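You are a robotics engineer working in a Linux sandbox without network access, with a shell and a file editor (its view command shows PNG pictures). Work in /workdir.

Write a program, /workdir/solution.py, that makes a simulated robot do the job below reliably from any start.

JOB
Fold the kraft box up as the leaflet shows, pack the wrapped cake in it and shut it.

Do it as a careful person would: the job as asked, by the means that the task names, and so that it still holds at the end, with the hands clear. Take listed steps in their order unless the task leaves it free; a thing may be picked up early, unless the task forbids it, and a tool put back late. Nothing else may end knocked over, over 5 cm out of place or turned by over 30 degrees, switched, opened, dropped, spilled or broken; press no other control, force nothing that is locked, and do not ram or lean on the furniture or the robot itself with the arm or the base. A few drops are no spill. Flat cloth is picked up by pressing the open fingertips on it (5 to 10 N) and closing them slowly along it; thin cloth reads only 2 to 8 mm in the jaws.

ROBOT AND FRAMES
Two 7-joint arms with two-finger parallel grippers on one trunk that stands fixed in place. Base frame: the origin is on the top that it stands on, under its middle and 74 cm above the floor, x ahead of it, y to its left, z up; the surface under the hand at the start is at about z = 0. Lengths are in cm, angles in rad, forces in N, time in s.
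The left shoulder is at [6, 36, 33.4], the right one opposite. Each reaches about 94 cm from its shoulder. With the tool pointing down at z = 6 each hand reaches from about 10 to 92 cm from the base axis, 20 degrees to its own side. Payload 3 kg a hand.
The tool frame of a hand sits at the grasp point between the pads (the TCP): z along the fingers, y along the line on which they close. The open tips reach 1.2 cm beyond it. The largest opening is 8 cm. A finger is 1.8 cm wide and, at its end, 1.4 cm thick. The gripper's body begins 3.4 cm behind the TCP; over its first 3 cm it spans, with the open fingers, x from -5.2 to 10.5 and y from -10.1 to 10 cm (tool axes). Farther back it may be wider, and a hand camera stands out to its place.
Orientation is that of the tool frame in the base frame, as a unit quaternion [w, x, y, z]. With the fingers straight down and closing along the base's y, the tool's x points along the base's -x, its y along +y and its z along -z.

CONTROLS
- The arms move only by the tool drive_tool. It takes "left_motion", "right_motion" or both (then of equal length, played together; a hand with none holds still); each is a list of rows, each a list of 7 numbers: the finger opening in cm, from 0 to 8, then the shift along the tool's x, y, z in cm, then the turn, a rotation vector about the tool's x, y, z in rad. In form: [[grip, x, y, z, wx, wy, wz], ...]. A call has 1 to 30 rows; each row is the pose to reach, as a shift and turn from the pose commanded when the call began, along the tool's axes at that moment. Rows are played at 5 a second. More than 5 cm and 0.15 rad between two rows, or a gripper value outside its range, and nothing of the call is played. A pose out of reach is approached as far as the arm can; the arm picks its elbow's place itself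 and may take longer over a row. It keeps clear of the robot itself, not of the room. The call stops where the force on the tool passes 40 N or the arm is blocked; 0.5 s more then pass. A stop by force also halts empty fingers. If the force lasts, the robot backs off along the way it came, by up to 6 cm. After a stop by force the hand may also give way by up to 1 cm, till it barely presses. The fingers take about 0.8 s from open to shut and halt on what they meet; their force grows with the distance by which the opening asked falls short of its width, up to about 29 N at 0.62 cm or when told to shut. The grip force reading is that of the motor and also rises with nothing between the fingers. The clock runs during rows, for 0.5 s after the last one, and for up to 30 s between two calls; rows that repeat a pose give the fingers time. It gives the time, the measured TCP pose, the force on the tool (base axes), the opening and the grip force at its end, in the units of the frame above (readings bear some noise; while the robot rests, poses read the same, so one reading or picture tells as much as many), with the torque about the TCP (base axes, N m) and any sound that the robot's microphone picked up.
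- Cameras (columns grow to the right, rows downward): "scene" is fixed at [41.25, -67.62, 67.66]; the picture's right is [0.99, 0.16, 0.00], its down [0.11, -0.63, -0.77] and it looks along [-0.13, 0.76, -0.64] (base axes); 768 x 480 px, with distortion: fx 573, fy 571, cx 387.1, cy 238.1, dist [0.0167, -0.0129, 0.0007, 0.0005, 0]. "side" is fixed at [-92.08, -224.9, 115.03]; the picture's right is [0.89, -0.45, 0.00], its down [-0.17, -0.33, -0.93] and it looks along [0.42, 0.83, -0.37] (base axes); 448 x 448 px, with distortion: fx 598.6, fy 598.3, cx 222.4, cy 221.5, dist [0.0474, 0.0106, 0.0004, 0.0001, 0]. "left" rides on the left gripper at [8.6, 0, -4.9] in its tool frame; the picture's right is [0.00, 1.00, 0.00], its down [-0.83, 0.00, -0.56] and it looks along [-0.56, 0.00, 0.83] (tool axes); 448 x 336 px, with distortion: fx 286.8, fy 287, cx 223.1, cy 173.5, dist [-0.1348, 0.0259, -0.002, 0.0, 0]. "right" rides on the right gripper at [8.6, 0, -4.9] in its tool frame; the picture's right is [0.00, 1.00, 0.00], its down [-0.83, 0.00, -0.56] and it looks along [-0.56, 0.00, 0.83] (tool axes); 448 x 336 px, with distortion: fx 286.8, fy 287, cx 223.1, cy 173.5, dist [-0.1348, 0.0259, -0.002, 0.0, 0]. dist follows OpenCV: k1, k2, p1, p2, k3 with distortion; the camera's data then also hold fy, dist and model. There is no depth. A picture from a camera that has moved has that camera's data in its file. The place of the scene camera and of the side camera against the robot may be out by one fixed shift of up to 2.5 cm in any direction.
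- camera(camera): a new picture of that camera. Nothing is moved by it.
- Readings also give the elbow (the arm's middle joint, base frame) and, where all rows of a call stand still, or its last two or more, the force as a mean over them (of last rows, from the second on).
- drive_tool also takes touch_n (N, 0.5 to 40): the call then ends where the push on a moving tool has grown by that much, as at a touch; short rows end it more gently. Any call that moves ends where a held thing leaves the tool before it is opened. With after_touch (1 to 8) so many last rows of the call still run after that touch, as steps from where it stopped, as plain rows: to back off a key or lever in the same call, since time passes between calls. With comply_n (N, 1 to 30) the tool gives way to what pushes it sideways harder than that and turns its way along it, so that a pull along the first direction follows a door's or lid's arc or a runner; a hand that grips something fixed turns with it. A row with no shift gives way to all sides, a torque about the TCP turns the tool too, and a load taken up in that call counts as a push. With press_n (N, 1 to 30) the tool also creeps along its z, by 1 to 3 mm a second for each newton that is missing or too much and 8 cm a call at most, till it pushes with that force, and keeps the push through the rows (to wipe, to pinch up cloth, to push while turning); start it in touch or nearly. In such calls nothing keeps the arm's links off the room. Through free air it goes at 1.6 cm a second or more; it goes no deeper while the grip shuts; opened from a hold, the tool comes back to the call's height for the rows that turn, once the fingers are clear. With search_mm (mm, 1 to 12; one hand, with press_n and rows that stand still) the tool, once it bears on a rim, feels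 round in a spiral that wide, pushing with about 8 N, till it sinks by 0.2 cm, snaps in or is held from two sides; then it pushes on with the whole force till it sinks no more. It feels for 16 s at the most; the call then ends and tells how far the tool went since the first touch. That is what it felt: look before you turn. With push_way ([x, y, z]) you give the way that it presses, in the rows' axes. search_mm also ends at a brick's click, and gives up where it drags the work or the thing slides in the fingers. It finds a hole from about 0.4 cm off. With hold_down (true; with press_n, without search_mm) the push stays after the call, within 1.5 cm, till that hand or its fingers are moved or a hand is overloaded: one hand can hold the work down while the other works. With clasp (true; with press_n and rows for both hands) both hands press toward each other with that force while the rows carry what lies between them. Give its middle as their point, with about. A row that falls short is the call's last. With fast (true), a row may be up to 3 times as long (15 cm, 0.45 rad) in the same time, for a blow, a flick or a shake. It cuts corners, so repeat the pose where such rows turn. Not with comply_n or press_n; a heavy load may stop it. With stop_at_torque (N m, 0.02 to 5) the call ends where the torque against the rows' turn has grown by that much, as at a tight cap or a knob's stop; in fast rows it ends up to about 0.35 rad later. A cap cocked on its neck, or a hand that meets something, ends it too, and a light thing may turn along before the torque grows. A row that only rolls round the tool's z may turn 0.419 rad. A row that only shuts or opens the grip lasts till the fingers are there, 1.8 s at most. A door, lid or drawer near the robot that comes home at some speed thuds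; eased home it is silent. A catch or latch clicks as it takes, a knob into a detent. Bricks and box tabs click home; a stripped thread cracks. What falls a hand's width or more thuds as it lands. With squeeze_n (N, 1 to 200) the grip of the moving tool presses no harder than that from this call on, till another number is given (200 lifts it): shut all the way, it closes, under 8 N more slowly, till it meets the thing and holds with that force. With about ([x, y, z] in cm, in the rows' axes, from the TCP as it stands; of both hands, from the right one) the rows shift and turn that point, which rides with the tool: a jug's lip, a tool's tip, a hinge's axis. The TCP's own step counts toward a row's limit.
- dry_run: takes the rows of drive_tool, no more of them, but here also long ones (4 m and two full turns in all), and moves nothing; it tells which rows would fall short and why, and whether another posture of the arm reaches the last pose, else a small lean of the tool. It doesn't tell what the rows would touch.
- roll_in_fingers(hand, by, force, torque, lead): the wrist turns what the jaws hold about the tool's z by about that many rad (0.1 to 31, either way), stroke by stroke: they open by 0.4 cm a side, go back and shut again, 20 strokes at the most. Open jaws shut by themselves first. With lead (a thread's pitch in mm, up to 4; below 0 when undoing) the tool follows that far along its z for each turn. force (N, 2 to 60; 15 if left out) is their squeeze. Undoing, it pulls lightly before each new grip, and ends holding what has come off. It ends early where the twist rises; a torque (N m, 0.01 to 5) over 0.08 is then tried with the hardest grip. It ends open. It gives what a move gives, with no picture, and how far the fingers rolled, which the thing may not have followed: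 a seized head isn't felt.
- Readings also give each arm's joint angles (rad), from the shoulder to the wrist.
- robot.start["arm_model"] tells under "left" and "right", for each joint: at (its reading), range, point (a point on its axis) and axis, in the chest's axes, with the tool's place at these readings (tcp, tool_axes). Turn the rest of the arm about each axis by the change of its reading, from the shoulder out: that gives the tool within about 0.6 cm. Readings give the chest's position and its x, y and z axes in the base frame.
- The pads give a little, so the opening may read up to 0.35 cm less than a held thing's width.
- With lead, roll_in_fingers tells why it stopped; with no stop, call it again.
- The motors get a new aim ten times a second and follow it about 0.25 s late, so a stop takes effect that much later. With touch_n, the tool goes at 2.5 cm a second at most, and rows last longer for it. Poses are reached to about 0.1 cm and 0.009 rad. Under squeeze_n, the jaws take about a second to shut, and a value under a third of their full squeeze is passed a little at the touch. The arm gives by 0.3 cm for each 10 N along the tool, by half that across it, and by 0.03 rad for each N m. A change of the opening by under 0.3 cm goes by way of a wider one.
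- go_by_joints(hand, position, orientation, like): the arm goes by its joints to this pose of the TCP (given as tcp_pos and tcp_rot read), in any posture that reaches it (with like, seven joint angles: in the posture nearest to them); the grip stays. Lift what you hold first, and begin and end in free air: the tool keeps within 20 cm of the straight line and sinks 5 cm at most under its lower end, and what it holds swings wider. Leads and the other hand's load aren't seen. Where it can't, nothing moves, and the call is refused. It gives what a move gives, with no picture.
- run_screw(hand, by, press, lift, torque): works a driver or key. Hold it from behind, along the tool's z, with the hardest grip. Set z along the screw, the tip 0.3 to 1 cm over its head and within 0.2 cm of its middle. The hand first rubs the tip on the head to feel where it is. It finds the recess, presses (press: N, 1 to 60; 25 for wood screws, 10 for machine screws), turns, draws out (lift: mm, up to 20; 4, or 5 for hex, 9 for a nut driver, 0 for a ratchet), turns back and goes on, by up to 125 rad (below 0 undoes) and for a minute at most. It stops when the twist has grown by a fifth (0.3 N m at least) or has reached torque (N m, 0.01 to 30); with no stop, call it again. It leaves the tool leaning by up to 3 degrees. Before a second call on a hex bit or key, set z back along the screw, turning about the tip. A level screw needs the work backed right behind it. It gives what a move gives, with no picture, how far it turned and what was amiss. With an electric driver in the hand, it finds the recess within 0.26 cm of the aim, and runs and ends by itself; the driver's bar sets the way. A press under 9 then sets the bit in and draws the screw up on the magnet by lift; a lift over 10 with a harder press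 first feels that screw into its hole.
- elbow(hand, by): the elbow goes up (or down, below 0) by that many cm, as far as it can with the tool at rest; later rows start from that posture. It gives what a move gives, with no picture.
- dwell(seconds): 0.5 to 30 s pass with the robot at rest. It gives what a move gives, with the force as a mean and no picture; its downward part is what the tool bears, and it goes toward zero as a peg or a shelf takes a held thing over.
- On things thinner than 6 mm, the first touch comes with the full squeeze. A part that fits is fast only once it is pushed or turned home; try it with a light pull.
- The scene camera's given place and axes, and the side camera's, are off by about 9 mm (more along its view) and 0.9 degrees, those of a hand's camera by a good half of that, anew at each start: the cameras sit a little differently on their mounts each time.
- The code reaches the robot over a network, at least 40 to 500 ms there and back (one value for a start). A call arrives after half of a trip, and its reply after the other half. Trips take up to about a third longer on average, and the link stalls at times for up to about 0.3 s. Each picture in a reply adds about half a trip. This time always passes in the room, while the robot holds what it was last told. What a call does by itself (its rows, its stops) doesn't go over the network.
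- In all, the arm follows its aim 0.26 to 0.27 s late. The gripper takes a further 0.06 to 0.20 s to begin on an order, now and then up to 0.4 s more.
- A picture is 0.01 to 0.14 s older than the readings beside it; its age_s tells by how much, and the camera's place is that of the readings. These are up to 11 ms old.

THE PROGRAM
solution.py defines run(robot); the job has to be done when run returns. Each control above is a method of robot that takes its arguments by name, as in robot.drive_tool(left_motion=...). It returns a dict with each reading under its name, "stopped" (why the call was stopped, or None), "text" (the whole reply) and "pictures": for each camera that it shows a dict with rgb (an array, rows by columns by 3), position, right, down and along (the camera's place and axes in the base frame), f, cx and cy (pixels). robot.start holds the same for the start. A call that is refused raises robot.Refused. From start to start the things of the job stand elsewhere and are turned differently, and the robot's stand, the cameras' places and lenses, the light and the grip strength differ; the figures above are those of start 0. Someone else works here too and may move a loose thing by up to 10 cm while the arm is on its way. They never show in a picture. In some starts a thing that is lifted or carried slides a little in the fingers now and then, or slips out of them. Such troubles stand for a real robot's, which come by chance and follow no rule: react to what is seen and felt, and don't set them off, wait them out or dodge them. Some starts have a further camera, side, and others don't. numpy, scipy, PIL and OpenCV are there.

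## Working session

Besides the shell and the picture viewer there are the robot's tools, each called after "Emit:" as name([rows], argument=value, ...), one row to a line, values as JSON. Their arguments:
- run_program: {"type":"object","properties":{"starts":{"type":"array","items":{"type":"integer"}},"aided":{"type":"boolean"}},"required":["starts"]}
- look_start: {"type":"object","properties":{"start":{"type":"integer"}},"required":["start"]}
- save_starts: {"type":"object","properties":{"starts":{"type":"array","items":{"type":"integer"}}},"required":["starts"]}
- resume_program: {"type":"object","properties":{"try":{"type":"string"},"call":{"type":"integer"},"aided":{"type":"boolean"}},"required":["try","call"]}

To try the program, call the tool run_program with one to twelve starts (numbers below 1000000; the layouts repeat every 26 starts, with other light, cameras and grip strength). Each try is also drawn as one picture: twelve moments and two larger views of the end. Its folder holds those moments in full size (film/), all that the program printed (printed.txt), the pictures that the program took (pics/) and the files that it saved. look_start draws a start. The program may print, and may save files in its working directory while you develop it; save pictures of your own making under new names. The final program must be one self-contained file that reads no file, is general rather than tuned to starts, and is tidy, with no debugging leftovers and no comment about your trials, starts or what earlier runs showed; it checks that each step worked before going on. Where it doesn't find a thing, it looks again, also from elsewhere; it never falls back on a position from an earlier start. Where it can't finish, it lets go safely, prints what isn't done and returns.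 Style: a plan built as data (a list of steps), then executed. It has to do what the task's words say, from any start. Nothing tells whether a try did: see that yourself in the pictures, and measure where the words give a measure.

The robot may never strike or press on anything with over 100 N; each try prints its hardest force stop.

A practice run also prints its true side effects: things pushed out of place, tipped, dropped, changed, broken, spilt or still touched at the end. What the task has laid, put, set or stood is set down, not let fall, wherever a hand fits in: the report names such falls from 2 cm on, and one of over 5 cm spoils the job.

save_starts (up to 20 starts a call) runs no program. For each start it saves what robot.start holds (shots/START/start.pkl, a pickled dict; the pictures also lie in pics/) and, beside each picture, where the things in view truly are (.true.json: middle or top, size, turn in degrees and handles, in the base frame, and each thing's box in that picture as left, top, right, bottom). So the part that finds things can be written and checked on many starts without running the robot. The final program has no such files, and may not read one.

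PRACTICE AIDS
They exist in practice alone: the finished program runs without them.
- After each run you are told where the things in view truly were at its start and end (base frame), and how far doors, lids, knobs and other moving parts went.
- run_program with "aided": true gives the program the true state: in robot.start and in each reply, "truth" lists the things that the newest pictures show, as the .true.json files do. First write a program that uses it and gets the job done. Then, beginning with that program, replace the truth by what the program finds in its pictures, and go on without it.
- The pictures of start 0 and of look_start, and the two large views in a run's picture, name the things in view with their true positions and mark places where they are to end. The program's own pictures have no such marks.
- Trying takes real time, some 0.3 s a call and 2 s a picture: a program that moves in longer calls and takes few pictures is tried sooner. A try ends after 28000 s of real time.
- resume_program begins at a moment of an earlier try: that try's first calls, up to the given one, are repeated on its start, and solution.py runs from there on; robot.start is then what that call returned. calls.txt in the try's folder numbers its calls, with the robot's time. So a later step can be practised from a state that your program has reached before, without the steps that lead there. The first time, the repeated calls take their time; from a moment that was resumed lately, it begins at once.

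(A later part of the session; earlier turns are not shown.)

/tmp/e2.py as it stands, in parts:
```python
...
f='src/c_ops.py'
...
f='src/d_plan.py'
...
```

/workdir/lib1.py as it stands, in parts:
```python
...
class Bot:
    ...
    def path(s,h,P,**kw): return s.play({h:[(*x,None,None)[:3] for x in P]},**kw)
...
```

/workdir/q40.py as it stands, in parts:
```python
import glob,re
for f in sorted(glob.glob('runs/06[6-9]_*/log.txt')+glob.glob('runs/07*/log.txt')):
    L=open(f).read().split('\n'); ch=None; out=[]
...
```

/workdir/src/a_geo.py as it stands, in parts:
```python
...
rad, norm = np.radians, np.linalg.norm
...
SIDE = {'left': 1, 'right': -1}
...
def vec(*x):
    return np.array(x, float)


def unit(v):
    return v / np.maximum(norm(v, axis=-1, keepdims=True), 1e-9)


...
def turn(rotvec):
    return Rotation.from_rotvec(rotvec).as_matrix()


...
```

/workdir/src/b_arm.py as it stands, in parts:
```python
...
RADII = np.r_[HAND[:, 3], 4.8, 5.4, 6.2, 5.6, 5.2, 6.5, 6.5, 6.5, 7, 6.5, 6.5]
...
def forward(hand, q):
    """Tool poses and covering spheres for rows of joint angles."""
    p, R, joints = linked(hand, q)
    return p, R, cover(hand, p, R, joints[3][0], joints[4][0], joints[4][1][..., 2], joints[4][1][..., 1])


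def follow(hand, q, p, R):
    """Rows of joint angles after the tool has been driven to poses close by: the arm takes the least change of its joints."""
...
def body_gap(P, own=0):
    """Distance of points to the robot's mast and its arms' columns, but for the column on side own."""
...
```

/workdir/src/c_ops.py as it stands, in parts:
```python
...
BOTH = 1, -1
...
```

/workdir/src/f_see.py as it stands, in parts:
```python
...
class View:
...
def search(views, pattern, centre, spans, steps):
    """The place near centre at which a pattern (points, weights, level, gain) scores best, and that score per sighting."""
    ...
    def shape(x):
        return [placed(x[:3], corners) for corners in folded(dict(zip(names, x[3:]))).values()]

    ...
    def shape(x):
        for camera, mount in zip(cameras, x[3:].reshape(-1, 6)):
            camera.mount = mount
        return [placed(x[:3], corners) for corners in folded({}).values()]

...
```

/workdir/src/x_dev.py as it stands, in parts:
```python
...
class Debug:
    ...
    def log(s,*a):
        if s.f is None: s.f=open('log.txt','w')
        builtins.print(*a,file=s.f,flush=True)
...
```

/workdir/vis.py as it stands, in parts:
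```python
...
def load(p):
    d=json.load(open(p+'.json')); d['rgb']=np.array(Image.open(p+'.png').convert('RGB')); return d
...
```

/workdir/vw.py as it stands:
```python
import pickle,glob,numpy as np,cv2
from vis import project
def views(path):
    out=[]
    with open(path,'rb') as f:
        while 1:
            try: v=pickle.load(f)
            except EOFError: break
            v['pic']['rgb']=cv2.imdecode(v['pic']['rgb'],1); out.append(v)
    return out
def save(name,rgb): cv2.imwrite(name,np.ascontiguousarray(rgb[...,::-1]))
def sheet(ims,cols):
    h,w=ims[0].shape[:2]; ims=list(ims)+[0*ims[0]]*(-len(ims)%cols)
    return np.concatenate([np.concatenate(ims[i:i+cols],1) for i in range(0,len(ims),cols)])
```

Emit:
run_program(starts=[5,8,15,22], aided=true)

```text
start 5: the program ran to its end; ended at 549 s after 1186 calls; force stops 0; side effects: none; picture: runs/071_start5/film.png
truly, at the start (base frame, cm): kraft box middle [13.3, 17.0, 0.1], turned 72.0 degrees; wrapped cake middle [15.7, 59.2, 2.7], turned -117.0 degrees; kraft box inside top [12.9, 17.2, 0.2], turned 72.0 degrees; red t-shirt middle [16.0, 84.3, 1.1]; yellow t-shirt middle [-5.0, 84.3, 1.1]; cake tray middle [15.7, 59.2, 0.6], turned -117.0 degrees
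truly, at the end (base frame, cm): kraft box middle [13.3, 17.0, 0.1], turned 72.0 degrees; wrapped cake middle [15.7, 59.2, 2.7], turned -117.0 degrees; kraft box inside top [12.9, 17.2, 0.2], turned 72.0 degrees; kraft box right inner wall middle [19.4, 35.9, 0.1], turned to 0.0 degrees (shut 90.0, open 0.0); cake tray middle [15.7, 59.2, 0.6], turned -117.0 degrees; kraft box right wall top middle [18.2, 32.3, 0.1], turned to 0.0 degrees (shut 90.0, open 0.0); kraft box right front ear middle [25.8, 24.6, 0.1], turned to -0.0 degrees (shut 90.0, open 0.0); kraft box right outer wall middle [17.1, 28.6, 0.1], turned to 0.0 degrees (shut 90.0, open 0.0)
truly, parts that move: kraft box right inner wall turns from 90 (shut) to 0 (open) degrees: 0 at the start, 0 to 0 on the way, 0 at the end; kraft box right wall top turns from 90 (shut) to 0 (open) degrees: 0 at the start, 0 to 0 on the way, 0 at the end; kraft box right front ear turns from 90 (shut) to 0 (open) degrees: -0 at the start, -0 to -0 on the way, -0 at the end; kraft box right outer wall turns from 90 (shut) to 0 (open) degrees: 0 at the start, 0 to 0 on the way, 0 at the end; kraft box front wall turns from 90 (shut) to 0 (open) degrees: 0 at the start, 0 to 0 on the way, 0 at the end; kraft box right back ear turns from 90 (shut) to 0 (open) degrees: 0 at the start, 0 to 0 on the way, 0 at the end; kraft box left front ear turns from 90 (shut) to 0 (open) degrees: -0 at the start, -0 to -0 on the way, -0 at the end; kraft box back wall turns from 90 (shut) to 0 (open) degrees: -0 at the start, -0 to -0 on the way, -0 at the end

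start 8: the program ran to its end; ended at 672 s after 1070 calls; force stops 0; side effects: none; picture: runs/071_start8/film.png
truly, at the start (base frame, cm): kraft box middle [18.6, 23.5, 0.1], turned 94.0 degrees; wrapped cake middle [8.6, 69.0, 2.7], turned -117.0 degrees; kraft box inside top [18.2, 23.5, 0.2], turned 94.0 degrees; cake tray middle [8.6, 69.0, 0.6], turned -117.0 degrees; kraft box left front ear middle [29.0, 13.2, 0.1], turned to -0.0 degrees (shut 90.0, open 0.0); kraft box front wall middle [28.3, 24.3, 0.1], turned to 0.0 degrees (shut 90.0, open 0.0); yellow t-shirt middle [0.0, 99.3, 1.1]; kraft box left wall top middle [19.9, 7.6, 0.1], turned to 0.0 degrees (shut 90.0, open 0.0); kraft box left inner wall middle [20.1, 3.8, 0.1], turned to 0.0 degrees (shut 90.0, open 0.0); kraft box left outer wall middle [19.6, 11.4, 0.1], turned to -0.0 degrees (shut 90.0, open 0.0); red t-shirt middle [21.0, 99.3, 1.1]; kraft box right front ear middle [27.3, 35.3, 0.1], turned to -0.0 degrees (shut 90.0, open 0.0)
truly, at the end (base frame, cm): kraft box middle [18.6, 23.5, 0.1], turned 94.0 degrees; wrapped cake middle [8.6, 69.0, 2.7], turned -117.0 degrees; kraft box inside top [18.2, 23.5, 0.2], turned 94.0 degrees; kraft box right front ear middle [27.3, 35.3, 0.1], turned to -0.0 degrees (shut 90.0, open 0.0); kraft box right inner wall middle [17.1, 43.3, 0.1], turned to 0.0 degrees (shut 90.0, open 0.0); kraft box right wall top middle [17.4, 39.5, 0.1], turned to 0.0 degrees (shut 90.0, open 0.0); kraft box right outer wall middle [17.7, 35.7, 0.1], turned to 0.0 degrees (shut 90.0, open 0.0); kraft box front wall middle [28.3, 24.3, 0.1], turned to 0.0 degrees (shut 90.0, open 0.0)
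truly, parts that move: kraft box left front ear turns from 90 (shut) to 0 (open) degrees: -0 at the start, -0 to -0 on the way, -0 at the end; kraft box front wall turns from 90 (shut) to 0 (open) degrees: 0 at the start, 0 to 0 on the way, 0 at the end; kraft box left wall top turns from 90 (shut) to 0 (open) degrees: 0 at the start, 0 to 0 on the way, 0 at the end; kraft box left inner wall turns from 90 (shut) to 0 (open) degrees: 0 at the start, 0 to 0 on the way, 0 at the end; kraft box left outer wall turns from 90 (shut) to 0 (open) degrees: -0 at the start, -0 to -0 on the way, -0 at the end; kraft box right front ear turns from 90 (shut) to 0 (open) degrees: -0 at the start, -0 to -0 on the way, -0 at the end; kraft box right inner wall turns from 90 (shut) to 0 (open) degrees: 0 at the start, 0 to 0 on the way, 0 at the end; kraft box right wall top turns from 90 (shut) to 0 (open) degrees: 0 at the start, 0 to 0 on the way, 0 at the end

start 15: the program ran to its end; ended at 513 s after 1331 calls; force stops 0; side effects: none; picture: runs/071_start15/film.png
truly, at the start (base frame, cm): kraft box middle [20.3, 26.8, 0.1], turned 88.0 degrees; wrapped cake middle [19.1, 66.3, 2.7], turned -131.0 degrees; kraft box inside top [19.9, 26.8, 0.2], turned 88.0 degrees; cake tray middle [19.1, 66.3, 0.6], turned -131.0 degrees; yellow t-shirt middle [0.0, 99.3, 1.1]; kraft box left front ear middle [29.6, 15.5, 0.1], turned to -0.0 degrees (shut 90.0, open 0.0); red t-shirt middle [21.0, 99.3, 1.1]; kraft box left inner wall middle [19.8, 7.0, 0.1], turned to 0.0 degrees (shut 90.0, open 0.0); kraft box left wall top middle [19.9, 10.8, 0.1], turned to 0.0 degrees (shut 90.0, open 0.0); kraft box front wall middle [30.0, 26.6, 0.1], turned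 to 0.0 degrees (shut 90.0, open 0.0); kraft box left outer wall middle [20.0, 14.6, 0.1], turned to -0.0 degrees (shut 90.0, open 0.0); kraft box right inner wall middle [20.8, 46.6, 0.1], turned to 0.0 degrees (shut 90.0, open 0.0)
truly, at the end (base frame, cm): kraft box middle [20.3, 26.8, 0.1], turned 88.0 degrees; wrapped cake middle [19.1, 66.3, 2.7], turned -131.0 degrees; kraft box inside top [19.9, 26.8, 0.2], turned 88.0 degrees; kraft box right front ear middle [30.2, 37.6, 0.1], turned to -0.0 degrees (shut 90.0, open 0.0); kraft box right inner wall middle [20.8, 46.6, 0.1], turned to 0.0 degrees (shut 90.0, open 0.0); kraft box right wall top middle [20.7, 42.8, 0.1], turned to 0.0 degrees (shut 90.0, open 0.0); kraft box right outer wall middle [20.6, 39.0, 0.1], turned to 0.0 degrees (shut 90.0, open 0.0); kraft box front wall middle [30.0, 26.6, 0.1], turned to 0.0 degrees (shut 90.0, open 0.0); cake tray middle [19.1, 66.3, 0.6], turned -131.0 degrees; kraft box right back ear middle [11.1, 38.1, 0.1], turned to 0.0 degrees (shut 90.0, open 0.0)
truly, parts that move: kraft box left front ear turns from 90 (shut) to 0 (open) degrees: -0 at the start, -0 to -0 on the way, -0 at the end; kraft box left inner wall turns from 90 (shut) to 0 (open) degrees: 0 at the start, 0 to 0 on the way, 0 at the end; kraft box left wall top turns from 90 (shut) to 0 (open) degrees: 0 at the start, 0 to 0 on the way, 0 at the end; kraft box front wall turns from 90 (shut) to 0 (open) degrees: 0 at the start, 0 to 0 on the way, 0 at the end; kraft box left outer wall turns from 90 (shut) to 0 (open) degrees: -0 at the start, -0 to -0 on the way, -0 at the end; kraft box right inner wall turns from 90 (shut) to 0 (open) degrees: 0 at the start, 0 to 0 on the way, 0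 at the end; kraft box right front ear turns from 90 (shut) to 0 (open) degrees: -0 at the start, -0 to -0 on the way, -0 at the end; kraft box right wall top turns from 90 (shut) to 0 (open) degrees: 0 at the start, 0 to 0 on the way, 0 at the end

start 22: the program ran to its end; ended at 584 s after 1190 calls; force stops 0; side effects: none; picture: runs/071_start22/film.png
truly, at the start (base frame, cm): kraft box middle [10.7, 18.4, 0.1], turned 100.0 degrees; wrapped cake middle [15.7, 58.2, 2.7], turned -150.0 degrees; kraft box inside top [10.3, 18.3, 0.2], turned 100.0 degrees; red t-shirt middle [16.0, 94.3, 1.1]; yellow t-shirt middle [-5.0, 94.3, 1.1]; cake tray middle [15.7, 58.2, 0.6], turned -150.0 degrees
truly, at the end (base frame, cm): kraft box middle [10.7, 18.4, 0.1], turned 100.0 degrees; wrapped cake middle [15.7, 58.2, 2.7], turned -150.0 degrees; kraft box inside top [10.3, 18.3, 0.2], turned 100.0 degrees; cake tray middle [15.7, 58.2, 0.6], turned -150.0 degrees; kraft box right front ear middle [18.2, 30.9, 0.1], turned to -0.0 degrees (shut 90.0, open 0.0); kraft box right inner wall middle [7.2, 37.9, 0.1], turned to 0.0 degrees (shut 90.0, open 0.0)
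truly, parts that move: kraft box right front ear turns from 90 (shut) to 0 (open) degrees: -0 at the start, -0 to -0 on the way, -0 at the end; kraft box right inner wall turns from 90 (shut) to 0 (open) degrees: 0 at the start, 0 to 0 on the way, 0 at the end; kraft box left front ear turns from 90 (shut) to 0 (open) degrees: -0 at the start, -0 to -0 on the way, -0 at the end; kraft box front wall turns from 90 (shut) to 0 (open) degrees: 0 at the start, 0 to 0 on the way, 0 at the end; kraft box left outer wall turns from 90 (shut) to 0 (open) degrees: -0 at the start, -0 to -0 on the way, -0 at the end; kraft box left wall top turns from 90 (shut) to 0 (open) degrees: 0 at the start, 0 to 0 on the way, 0 at the end; kraft box left inner wall turns from 90 (shut) to 0 (open) degrees: 0 at the start, 0 to 0 on the way, 0 at the end; kraft box right outer wall turns from 90 (shut) to 0 (open) degrees: 0 at the start, 0 to 0 on the way, 0 at the end
```

```bash
cd /workdir; cat > g1.py <<'E'
from vb import *
import pickle,collections
A=[x for f in glob.glob('runs/071_*/probe.pkl') for x in pickle.load(open(f,'rb'))]
print(len(A)); 
for a in A[:3]+A[500:502]: print(a[-1][:700]);print()
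print(collections.Counter(re.sub(r'[\d.]+','N',m) for a in A for m in re.findall(r'row \d+: ([^;]*)',a[-1])[:1]))
E
python3 g1.py
```

```text
4068
left hand would fall short: row 24, 25, 26, 27, 28, 29, 30 (row 24: the arm would meet the other arm; short by 0.4 cm and 0.017 rad; no clear posture reaches the last pose from here; it does with the tool turned by [-0.262, -0.052, 0.017] rad about the base axes)

every row is in reach

left hand would fall short: row 24, 25, 26, 27, 28, 29, 30 (row 24: the arm would meet the other arm; short by 0.3 cm and 0.017 rad; no clear posture reaches the last pose from here; it does with the tool turned by [-0.244, -0.087, 0.017] rad about the base axes)

every row is in reach

right hand would fall short: row 8, 9, 10, 11, 12, 13, 14, 15, 16, 17, 18, 19, 20, 21, 22, 23, 24, 25, 26, 27, 28, 29, 30 (row 8: the arm would meet the other arm; short by 0.3 cm and 0.035 rad; no clear posture reaches the last pose from here)

Counter({"the arm would meet the robot's body": 1953, 'the arm would meet the other arm': 1017, 'joint N, N at its end (N is at the shoulder)': 2})
```

```bash
cd /workdir && cat > g2.py <<'E'
from vb import *
import pickle,collections
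A=[x for f in sorted(glob.glob('runs/071_*/probe.pkl')) for x in pickle.load(open(f,'rb'))]
out=[]
for hand in SIDE:
    B=[a for a in A if a[0]==hand and 'at its end' not in a[-1]]
    q=np.array([a[1] for a in B]); p0=np.array([a[3] for a in B]); R0=np.array([a[4] for a in B]); d=np.array([a[5] for a in B]); w=np.array([a[6] for a in B])
    S=[];K=[]
    for a in B:
        m=re.search(r'\(row (\d+): the arm would meet the (\w+).*?short by ([\d.]+) cm',a[-1])
        if m: S.append(int(m[1])/30-float(m[3])/norm(a[5])); K.append(1 if m[2]=='robot' else 2)
        else: S.append(1); K.append(0)
    S=np.array(S)[:,None]; path=[]
    for k in np.arange(1,11)/10:
        q=follow(hand,q,p0+k*S*d,R0@turn(k*S*w)); path.append(q)
    out.append((hand,np.array(path),np.array(K),np.array([a[2] for a in B])))
    P=forward(hand,q)[2]; G=(body_gap(P,SIDE[hand])-RADII)[:,:-2]; g=G.min(1); i=G.argmin(1); K=np.array(K)
    for k in (0,1,2):
        for grp,(a,b) in dict(fing=(0,2),palm=(2,12),bb=(12,13),cam=(13,16),fl=(16,20),l7=(20,21),wr=(21,22),fore=(22,25),up=(25,40)).items():
            c=P[np.arange(len(i)),i]; 
            for nm,sel in (('mast',abs(c[:,1])<17),('oth',c[:,1]*SIDE[hand]<-17),('own',c[:,1]*SIDE[hand]>17)):
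                m=(K==k)&(i>=a)&(i<b)&sel
                if m.sum()>4: print(hand[0],['free','body','arm'][k],grp,nm,m.sum(),np.percentile(g[m],[2,20,50,80,98]).round(1))
pickle.dump(out,open('probe_q.pkl','wb'))
E
python3 g2.py | sort -k2,4 -s
```

```text
r arm bb oth 9 [-2.9 -2.  -1.8 -1.7 -1.6]
l arm cam oth 23 [-3.5 -2.4 -1.5 -0.9 -0.1]
r arm cam oth 15 [-4.  -3.1 -2.4 -1.3 -0.8]
l arm fl mast 27 [-1.1 -0.9 -0.7  0.3  0.7]
r arm fl mast 10 [-1.2 -0.9 -0.8 -0.5 -0.2]
l arm fl oth 336 [-3.8 -2.2 -1.4 -0.9 -0.1]
r arm fl oth 200 [-4.  -2.2 -1.3 -0.8 -0.1]
l arm fore mast 8 [-3.1 -1.7 -1.  -0.4 -0.3]
l arm fore oth 41 [-8.2 -6.7 -4.5 -2.4 -1.2]
r arm fore oth 32 [-7.5 -5.2 -4.2 -2.1 -1.1]
l arm palm oth 178 [-3.9 -2.3 -1.4 -0.7  0.4]
r arm palm oth 132 [-3.6 -2.1 -1.1 -0.4  0.3]
l body bb mast 24 [-2.8 -1.6 -0.6 -0.1  0.9]
r body bb mast 12 [-2.5 -2.2 -1.8 -1.2 -0.3]
l body cam mast 112 [-3.  -2.  -1.6 -1.3 -0.2]
r body cam mast 91 [-3.1 -2.1 -1.7 -1.3 -0.2]
l body fing mast 160 [-3.6 -2.4 -1.5  0.   1.7]
r body fing mast 117 [-3.3 -1.9 -1.   0.1  1.1]
l body fl mast 85 [-3.4 -2.5 -1.8 -0.7  0.8]
r body fl mast 117 [-3.3 -2.4 -1.6 -1.  -0.3]
l body fl oth 29 [-4.6 -1.7 -1.  -0.   0.3]
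r body fl oth 16 [-2.8 -2.2 -0.4  0.3  0.6]
l body fore mast 151 [-5.3 -3.2 -2.1 -0.9  0.4]
r body fore mast 114 [-6.  -3.7 -2.  -1.1  0. ]
l body fore oth 20 [-5.4 -3.9 -3.  -2.1 -1.3]
r body fore oth 21 [-5.5 -3.9 -3.2 -2.7 -1.4]
l body palm mast 436 [-3.  -2.2 -1.2 -0.6  0.5]
r body palm mast 406 [-2.9 -2.2 -1.1 -0.5  0.7]
l body palm oth 10 [-2.8 -2.3 -1.5 -0.6  0.4]
r body palm oth 15 [-1.9 -1.5  0.5  1.   1.3]
l body wr mast 7 [-1.1 -1.  -0.8 -0.7 -0.6]
l free cam mast 18 [-2.8 -2.7 -2.2 -2.1 -2. ]
r free cam mast 17 [-2.7 -2.7 -2.3 -2.1 -2. ]
l free cam oth 13 [-5.5 -3.7 -2.8 -2.4 -2.1]
r free cam oth 9 [-4.3 -3.6 -2.9 -2.3 -2.2]
l free fing mast 32 [-3.7 -3.  -2.5 -2.2 -2. ]
r free fing mast 17 [-4.8 -3.8 -2.7 -2.1 -2. ]
l free fl mast 10 [-3.3 -2.7 -2.5 -2.1 -2. ]
r free fl mast 13 [-4.8 -2.7 -2.4 -2.1 -2. ]
l free fl oth 51 [-4.3 -3.7 -2.7 -2.3 -2. ]
r free fl oth 31 [-5.  -3.7 -2.9 -2.4 -2. ]
l free fore mast 233 [-6.7 -4.1 -3.  -2.4 -2.1]
r free fore mast 207 [-7.4 -4.6 -3.2 -2.5 -2. ]
l free fore oth 156 [-7.2 -4.8 -3.1 -2.4 -2. ]
r free fore oth 124 [-7.7 -4.9 -3.5 -2.6 -2.1]
l free palm mast 44 [-2.8 -2.5 -2.3 -2.1 -2. ]
r free palm mast 48 [-3.3 -2.6 -2.3 -2.1 -1.9]
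l free palm oth 45 [-5.5 -3.8 -2.8 -2.1 -2. ]
r free palm oth 21 [-4.6 -4.  -3.2 -2.4 -2.1]
```

```bash
cd /workdir && cat > g3.py <<'E'
from vb import *
import pickle
out=pickle.load(open('probe_q.pkl','rb'))
# mirror right into left
P=[];K=[];PP=[];RR=[];Q=[]
for hand,path,k,qo in out:
    p,R,S=forward(hand,path[-1]); m=vec(1,SIDE[hand],1); P.append(S*m); K.append(k); PP.append(p*m); RR.append(R*m[:,None]*m[None,:]); Q.append(path[-1])
P,K,PP,RR,Q=map(np.concatenate,(P,K,PP,RR,Q))
G=(body_gap(P,1)-RADII)[:,:-2]; i=G.argmin(1); g=G.min(1); c=P[np.arange(len(i)),i]
if __name__=='__main__':
  im=np.full((900,1500,3),255,np.uint8)
  # contact points: centre moved by radius along gradient
  e=np.eye(3)*0.01; n=unit(np.stack([body_gap(c+x,1)-body_gap(c-x,1) for x in e],-1)); cp=c-n*RADII[i][:,None]
  for j in np.flatnonzero((K>0)&(i<20)):
    col=(0,0,255) if g[j]>0 else (0,160,255) if g[j]>-1 else (0,170,0) if g[j]>-2 else (255,0,0)
    x,y,z=cp[j]; f=(lambda *a: cv2.circle(im,a,2,col,-1)) if K[j]==1 else (lambda *a: cv2.drawMarker(im,a,col,cv2.MARKER_CROSS,5))
    f(int(250-13*y),int(250-13*x) ) if z<14 else f(int(250-13*y),int(700-13*x))
    if y>-12: f(int(1100+13*x),int(880-13*z))
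    else: f(int(1200+13*np.hypot(x-6,y+36)),int(600-13*z))
  cv2.imwrite('/tmp/a.png',im)
E
python3 g3.py
```

```text
(no output)
```

View /tmp/a.png

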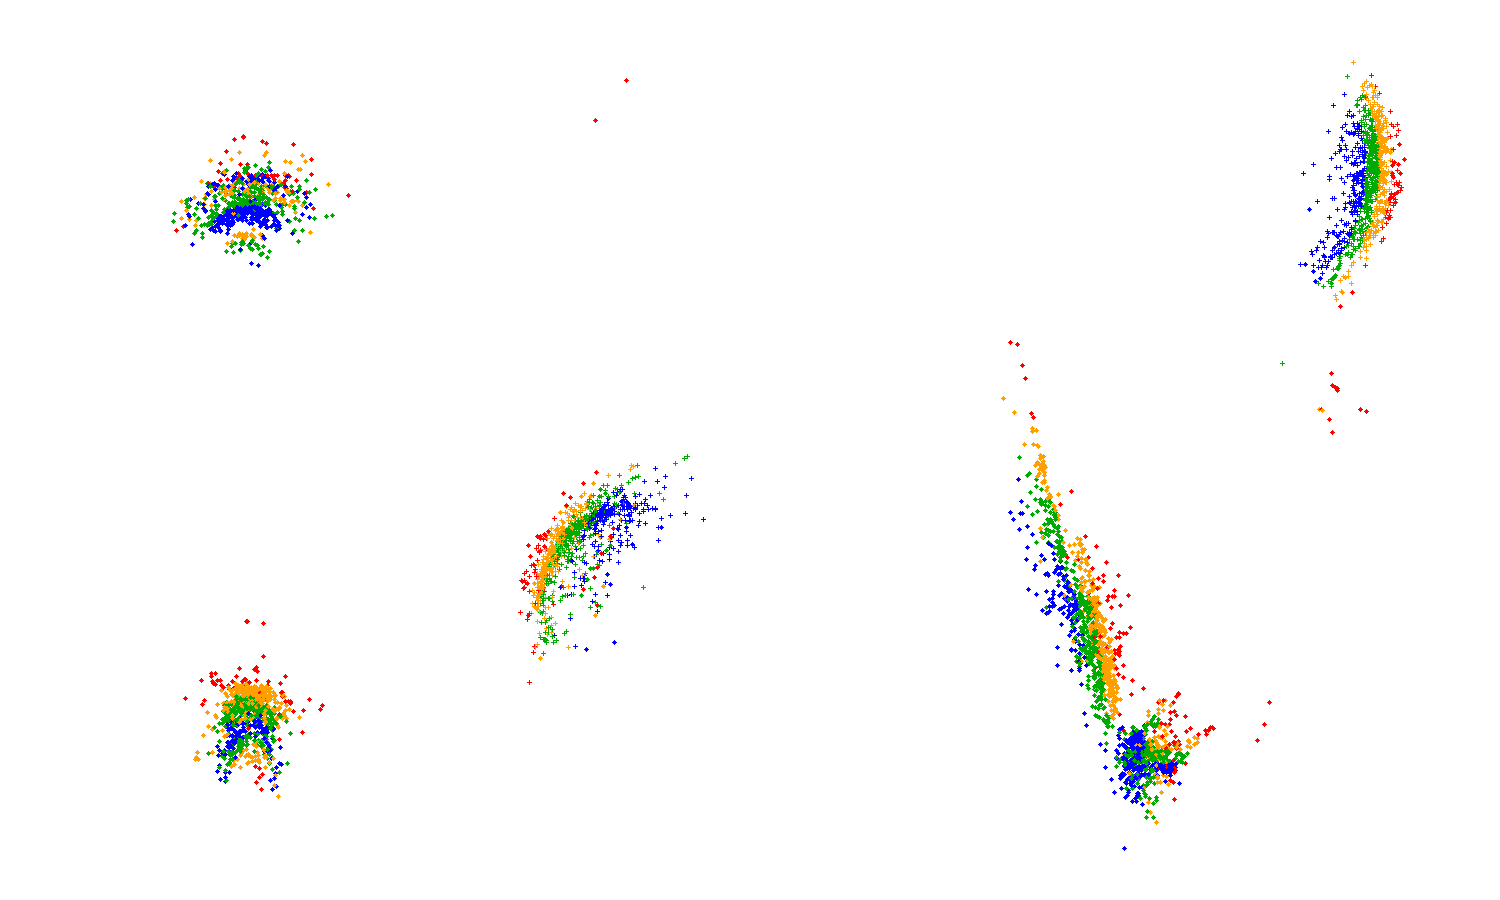

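```bash
cd /workdir && cat > g4.py <<'E'
from g3 import *
# add real stops from logs
ex=[]
for f in glob.glob('runs/06[6-9]_*/log.txt')+glob.glob('runs/070_*/log.txt'):
    L=open(f).read().split('\n')
    for a,b in zip(L,L[1:]):
        m=re.search(r"(left|right) hand out of reach.*meet the robot's body",a)
        if m and '??' in b:
            t=re.search(r'\| %s body (\S+) #(\d+) .*? q \[(.*?)\]'%m[1][0],b)
            if t and float(t[1])<1.7:
                q=np.array([list(map(float,t[3].split()))]); p,R,S=forward(m[1],q); mm=vec(1,SIDE[m[1]],1); ex.append(((S*mm)[0],(p*mm)[0],(R*mm[:,None]*mm[None,:])[0],q[0]))
print(len(ex)); n0=len(P)
P,PP,RR,Q=(np.r_[a,np.array([e[k] for e in ex])] for k,a in enumerate((P,PP,RR,Q))); K=np.r_[K,np.ones(len(ex),int)]
W=np.ones(len(P)); W[n0:]=2
def seg(X,a,b):
    t=np.clip((X-a)@(b-a)/((b-a)@(b-a)),0,1); return norm(X-a-t[...,None]*(b-a),axis=-1),t
def rbox(X,c,h,r):
    d=abs(X-c)-(h-r); return norm(np.maximum(d,0),axis=-1)+np.minimum(d.max(-1),0)-r
x0=dict(mx=5.,my=5.,mz=11.,mr=3.,px=0.,pz=8.,slope=0.4,r1=3.3,r2=4.5,bx=15.,by=10.,bz=14.,br=6.,sr=13.,sz=33.4,sl=0.,sw=0.,cr=7.5,
  pa=1.,pb=8.,z1=-5.5,z2=-9.,pr=2.2,pa2=1.,pb2=8.,bbx=-3.6,bbr=2.4,cx=9.7,cz=-6.6,camr=2.,f0=4.6,f1=4.6,f2=4.9,f3=5.5,l7=4.8,wr=5.4,fo0=6.2,fo1=5.6,fo2=5.2,fy=4.7,fr=1.2,fy2=5.5,fr2=1.5)
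N=list(x0)
def parts(x,P=P,PP=PP,RR=RR):
    v=type('V',(),dict(zip(N,x)))
    H=[(0,s*v.fy,0.2,v.fr) for s in BOTH]+[(0,s*v.fy2,-2.3,v.fr2) for s in BOTH]
    H+=[(s*a,k*b,z,v.pr) for s in BOTH for k in (-1,-.66,-.33,0,.33,.66,1) for a,b,z in ((v.pa,v.pb,v.z1),(v.pa2,v.pb2,v.z2))]
    H+=[(v.bbx,0,-6.6,v.bbr),(5,0,-8,1.9),(7.4,0,-7.3,v.camr),(v.cx,0,v.cz,v.camr)]
    H=np.array(H); X=np.concatenate([PP[:,None]+H[:,:3]@np.swapaxes(RR,1,2),P[:,16:25]],1); r=np.r_[H[:,3],v.f0,v.f1,v.f2,v.f3,v.l7,v.wr,v.fo0,v.fo1,v.fo2]
    d0=rbox(X,vec(v.mx-15,0,v.mz-20),vec(15,v.my,20),v.mr)
    d,t=seg(X,vec(v.px,0,v.pz),vec(v.px-v.slope*50,0,v.pz+50)); d1=d-v.r1-(v.r2-v.r1)*t*2
    d2=rbox(X,vec(v.bx-15,-36,v.bz-20),vec(15,v.by,20),v.br)
    d3=np.minimum(norm(X-vec(6+v.sl,-36+v.sw,v.sz),axis=-1)-v.sr,seg(X,vec(6,-36,10),vec(6,-36,33))[0]-v.cr)
    return np.stack([d0,d1,d2,d3],-1)-r[:,None]
xi=np.array(list(x0.values()))
def res(x):
    D=parts(x); body=D[...,:3].min((1,2)); arm=D[...,3].min(1)
    i=D.min(2).argmin(1); soft=np.where(i>=D.shape[1]-3,0.3,1)
    return np.r_[W*soft*np.where(K==1,body,np.minimum(body,0)),soft*np.where(K==2,arm,np.minimum(arm,0)),0.3*(x-xi)/np.where(np.array(N)=='slope',0.05,1)]
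if __name__=='__main__':
    r=optimize.least_squares(res,xi,loss='soft_l1',f_scale=0.3,max_nfev=25); x=r.x
    print({k:round(float(v),2) for k,v in zip(N,x)}); pickle.dump(x,open('gfit.pkl','wb'))
    D=parts(x); F=D.reshape(len(D),-1); i,o=np.divmod(F.argmin(1),4); g=F.min(1)
    for grp,(a,b) in dict(fing=(0,4),palm=(4,32),bb=(32,33),cam=(33,36),fl=(36,40),l7=(40,42),fore=(42,45)).items():
        for k in range(4):
            m=(i>=a)&(i<b)&(o==k)
            if (m&(K>0)).sum()>3: print(grp,['foot','pole','base','shoulder'][k],(m&(K>0)).sum(),np.percentile(g[m&(K>0)],[2,20,50,80,98,100]).round(1),'free',(m&(K==0)).sum(),np.percentile(np.r_[g[m&(K==0)],0],[0,10,50]).round(1))
E
time python3 g4.py
```

```text
25
{'mx': 1.51, 'my': 3.38, 'mz': 8.52, 'mr': 5.06, 'px': 1.4, 'pz': 3.08, 'slope': 0.22, 'r1': 2.62, 'r2': 1.0, 'bx': 15.31, 'by': 9.42, 'bz': 20.15, 'br': 7.34, 'sr': 7.03, 'sz': 34.47, 'sl': 1.85, 'sw': 7.35, 'cr': 7.12, 'pa': -0.89, 'pb': 8.79, 'z1': -5.08, 'z2': -11.11, 'pr': 1.81, 'pa2': 0.96, 'pb2': 8.47, 'bbx': -2.95, 'bbr': 3.54, 'cx': 9.14, 'cz': -7.02, 'camr': 2.28, 'f0': 5.54, 'f1': 5.27, 'f2': 5.16, 'f3': 4.87, 'l7': 5.29, 'wr': 5.62, 'fo0': 2.75, 'fo1': 2.46, 'fo2': 2.51, 'fy': 4.55, 'fr': 1.92, 'fy2': 5.43, 'fr2': 1.63}
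fing pole 441 [-0.7 -0.3 -0.   0.4  1.5  2.7] free 56 [-0.6 -0.4  0.3]
fing base 25 [-0.3 -0.1  0.1  0.2  0.4  0.5] free 8 [-0.1 -0.   0.3]
palm pole 744 [-0.8 -0.4 -0.   0.4  1.5  5. ] free 136 [-1.3 -0.3  0.6]
palm base 145 [-0.8 -0.2 -0.   0.3  2.8  3.3] free 37 [-0.6 -0.2  0.6]
palm shoulder 250 [-0.9 -0.4  0.1  0.7  2.   7.2] free 52 [-0.9 -0.5  0.5]
bb pole 81 [-0.7 -0.3  0.   0.5  1.   1.2] free 35 [-0.4 -0.2  0.5]
bb shoulder 9 [-0.2 -0.1 -0.1  0.   0.2  0.2] free 2 [0.  0.2 0.9]
cam pole 226 [-0.6 -0.3 -0.   0.3  1.7  3.3] free 75 [-1.1 -0.1  0.7]
cam base 22 [-1.   0.1  0.2  0.4  0.7  0.7] free 18 [-1.1 -0.1  1. ]
cam shoulder 38 [-1.2 -0.2  0.   0.3  0.7  1.1] free 21 [-0.9 -0.3  0.6]
fl pole 226 [-0.6 -0.2  0.1  0.3  1.8 17.1] free 30 [-0.7 -0.4  0.2]
fl shoulder 644 [-0.3 -0.1 -0.   0.1  0.4  1.3] free 95 [-0.7 -0.2  0.5]
l7 pole 17 [-1.2 -0.2  0.3  0.7  1.4  1.6] free 12 [-2.3 -1.9 -0. ]
fore pole 78 [-2.1 -0.5  1.1  2.4  4.   4.7] free 285 [-4.3 -1.1  1.1]
fore shoulder 47 [-3.3 -1.8 -0.9  0.1  4.3  5.1] free 227 [-3.4 -1.   1.2]
real	0m47.064s
user	0m43.805s
sys	0m5.044s
```

```bash
cd /workdir && ls && wc src/*
```

```text
c12.txt
c9.txt
c_a.txt
c_b.txt
chain.py
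chain_all.txt
ck_174.pkl
cs.py
cs.txt
diag.py
e1.py
e2.py
e3.py
e4.py
e5.py
e6.py
ed.py
f1.txt
f2.txt
feas.py
feas1.py
feas2.py
first.py
g1.py
g2.py
g3.py
g4.py
geo.py
gfit.pkl
kin.py
last.sh
lay.pkl
lay.py
lg.sh
lib0.py
lib1.py
log.txt
mk.py
mk2.py
motions.pkl
pics
pl.py
probe_q.pkl
q1.py
q10.py
q11.py
q12.py
q2.py
q20.py
q21.py
q22.py
q3.py
q30.py
q31.py
q32.py
q33.py
q34.py
q35.py
q36.py
q37.py
q38.py
q39.py
q4.py
q40.py
q5.py
q6.py
q7.py
q8.py
q9.py
runs
shots
show.sh
sm.py
solution.py
src
src_old10
src_old11
src_old12
src_old13
src_old14
src_old15
src_old8
src_old9
start0
summ.py
t1.py
t2.py
t3.py
t_a.py
t_b.py
t_c.py
t_d.py
t_e.py
t_p.py
t_s.py
t_x.py
t_x0.py
t_x1.py
t_x2.py
v1.py
v2.py
v3.py
v4.py
v5.py
v6.py
v7.py
v8.py
vb.py
vis.py
vw.py
   176    875   6029 src/a_geo.py
   126   1122   6658 src/b_arm.py
   352   2774  18310 src/c_ops.py
   364   2401  19644 src/d_plan.py
   101    491   4721 src/e_rig.py
   292   2118  15497 src/f_see.py
   616   3435  31863 src/g_run.py
    76    464   6162 src/x_dev.py
  2103  13680 108884 total
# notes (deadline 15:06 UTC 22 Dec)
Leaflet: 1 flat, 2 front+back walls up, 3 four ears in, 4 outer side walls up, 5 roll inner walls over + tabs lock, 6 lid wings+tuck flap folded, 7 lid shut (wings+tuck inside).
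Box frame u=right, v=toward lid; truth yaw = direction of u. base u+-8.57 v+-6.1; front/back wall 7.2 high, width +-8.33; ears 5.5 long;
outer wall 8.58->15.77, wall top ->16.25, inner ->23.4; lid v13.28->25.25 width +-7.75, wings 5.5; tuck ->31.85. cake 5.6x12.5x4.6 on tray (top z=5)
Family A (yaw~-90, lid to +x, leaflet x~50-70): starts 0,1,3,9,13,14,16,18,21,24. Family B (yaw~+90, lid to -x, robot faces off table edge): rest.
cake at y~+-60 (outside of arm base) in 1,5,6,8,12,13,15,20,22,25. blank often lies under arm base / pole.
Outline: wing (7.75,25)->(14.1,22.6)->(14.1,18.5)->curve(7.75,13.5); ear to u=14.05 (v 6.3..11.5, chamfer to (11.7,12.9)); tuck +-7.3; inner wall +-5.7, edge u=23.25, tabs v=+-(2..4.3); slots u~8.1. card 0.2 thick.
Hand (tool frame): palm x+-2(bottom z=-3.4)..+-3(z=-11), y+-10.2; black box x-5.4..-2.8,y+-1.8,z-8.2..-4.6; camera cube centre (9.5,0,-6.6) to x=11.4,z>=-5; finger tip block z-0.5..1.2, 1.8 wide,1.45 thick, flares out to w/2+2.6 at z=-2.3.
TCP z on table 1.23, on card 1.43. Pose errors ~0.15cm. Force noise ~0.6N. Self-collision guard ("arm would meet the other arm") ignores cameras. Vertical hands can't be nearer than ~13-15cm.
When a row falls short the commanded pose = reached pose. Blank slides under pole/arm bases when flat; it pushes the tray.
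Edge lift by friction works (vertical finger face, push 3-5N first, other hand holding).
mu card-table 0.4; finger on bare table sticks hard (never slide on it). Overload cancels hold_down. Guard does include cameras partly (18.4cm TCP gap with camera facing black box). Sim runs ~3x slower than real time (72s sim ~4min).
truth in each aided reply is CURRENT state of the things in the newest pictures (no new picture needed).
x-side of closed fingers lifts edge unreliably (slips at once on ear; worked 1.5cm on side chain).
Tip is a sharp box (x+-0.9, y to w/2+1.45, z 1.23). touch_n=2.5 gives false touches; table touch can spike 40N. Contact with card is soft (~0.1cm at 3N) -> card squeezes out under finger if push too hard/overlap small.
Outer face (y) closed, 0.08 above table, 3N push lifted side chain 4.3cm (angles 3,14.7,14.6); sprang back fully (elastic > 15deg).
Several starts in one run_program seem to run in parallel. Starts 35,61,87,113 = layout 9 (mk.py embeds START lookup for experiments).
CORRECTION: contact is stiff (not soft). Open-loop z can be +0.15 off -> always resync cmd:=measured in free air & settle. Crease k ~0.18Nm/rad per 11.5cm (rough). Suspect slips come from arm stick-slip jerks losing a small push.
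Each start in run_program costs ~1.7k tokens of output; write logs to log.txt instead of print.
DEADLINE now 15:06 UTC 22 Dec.
WORKS: edge lift, closed fingers x-face vertical, TCP z 1.27-1.31 (settled on measured), over-push 0.35cm (~7N), arc about hinge -> wing carried to 68deg on its end face.
Crease: 68.5->32.2 rest; 89.2->43.3; 29.7->10; i.e. rest ~0.536*(peak-8.4); no recovery with time. Chain (side flap) lift works w/ outer face over-push .25, lost at ~53deg total when radius too large. Wing pinch across width fails.
```

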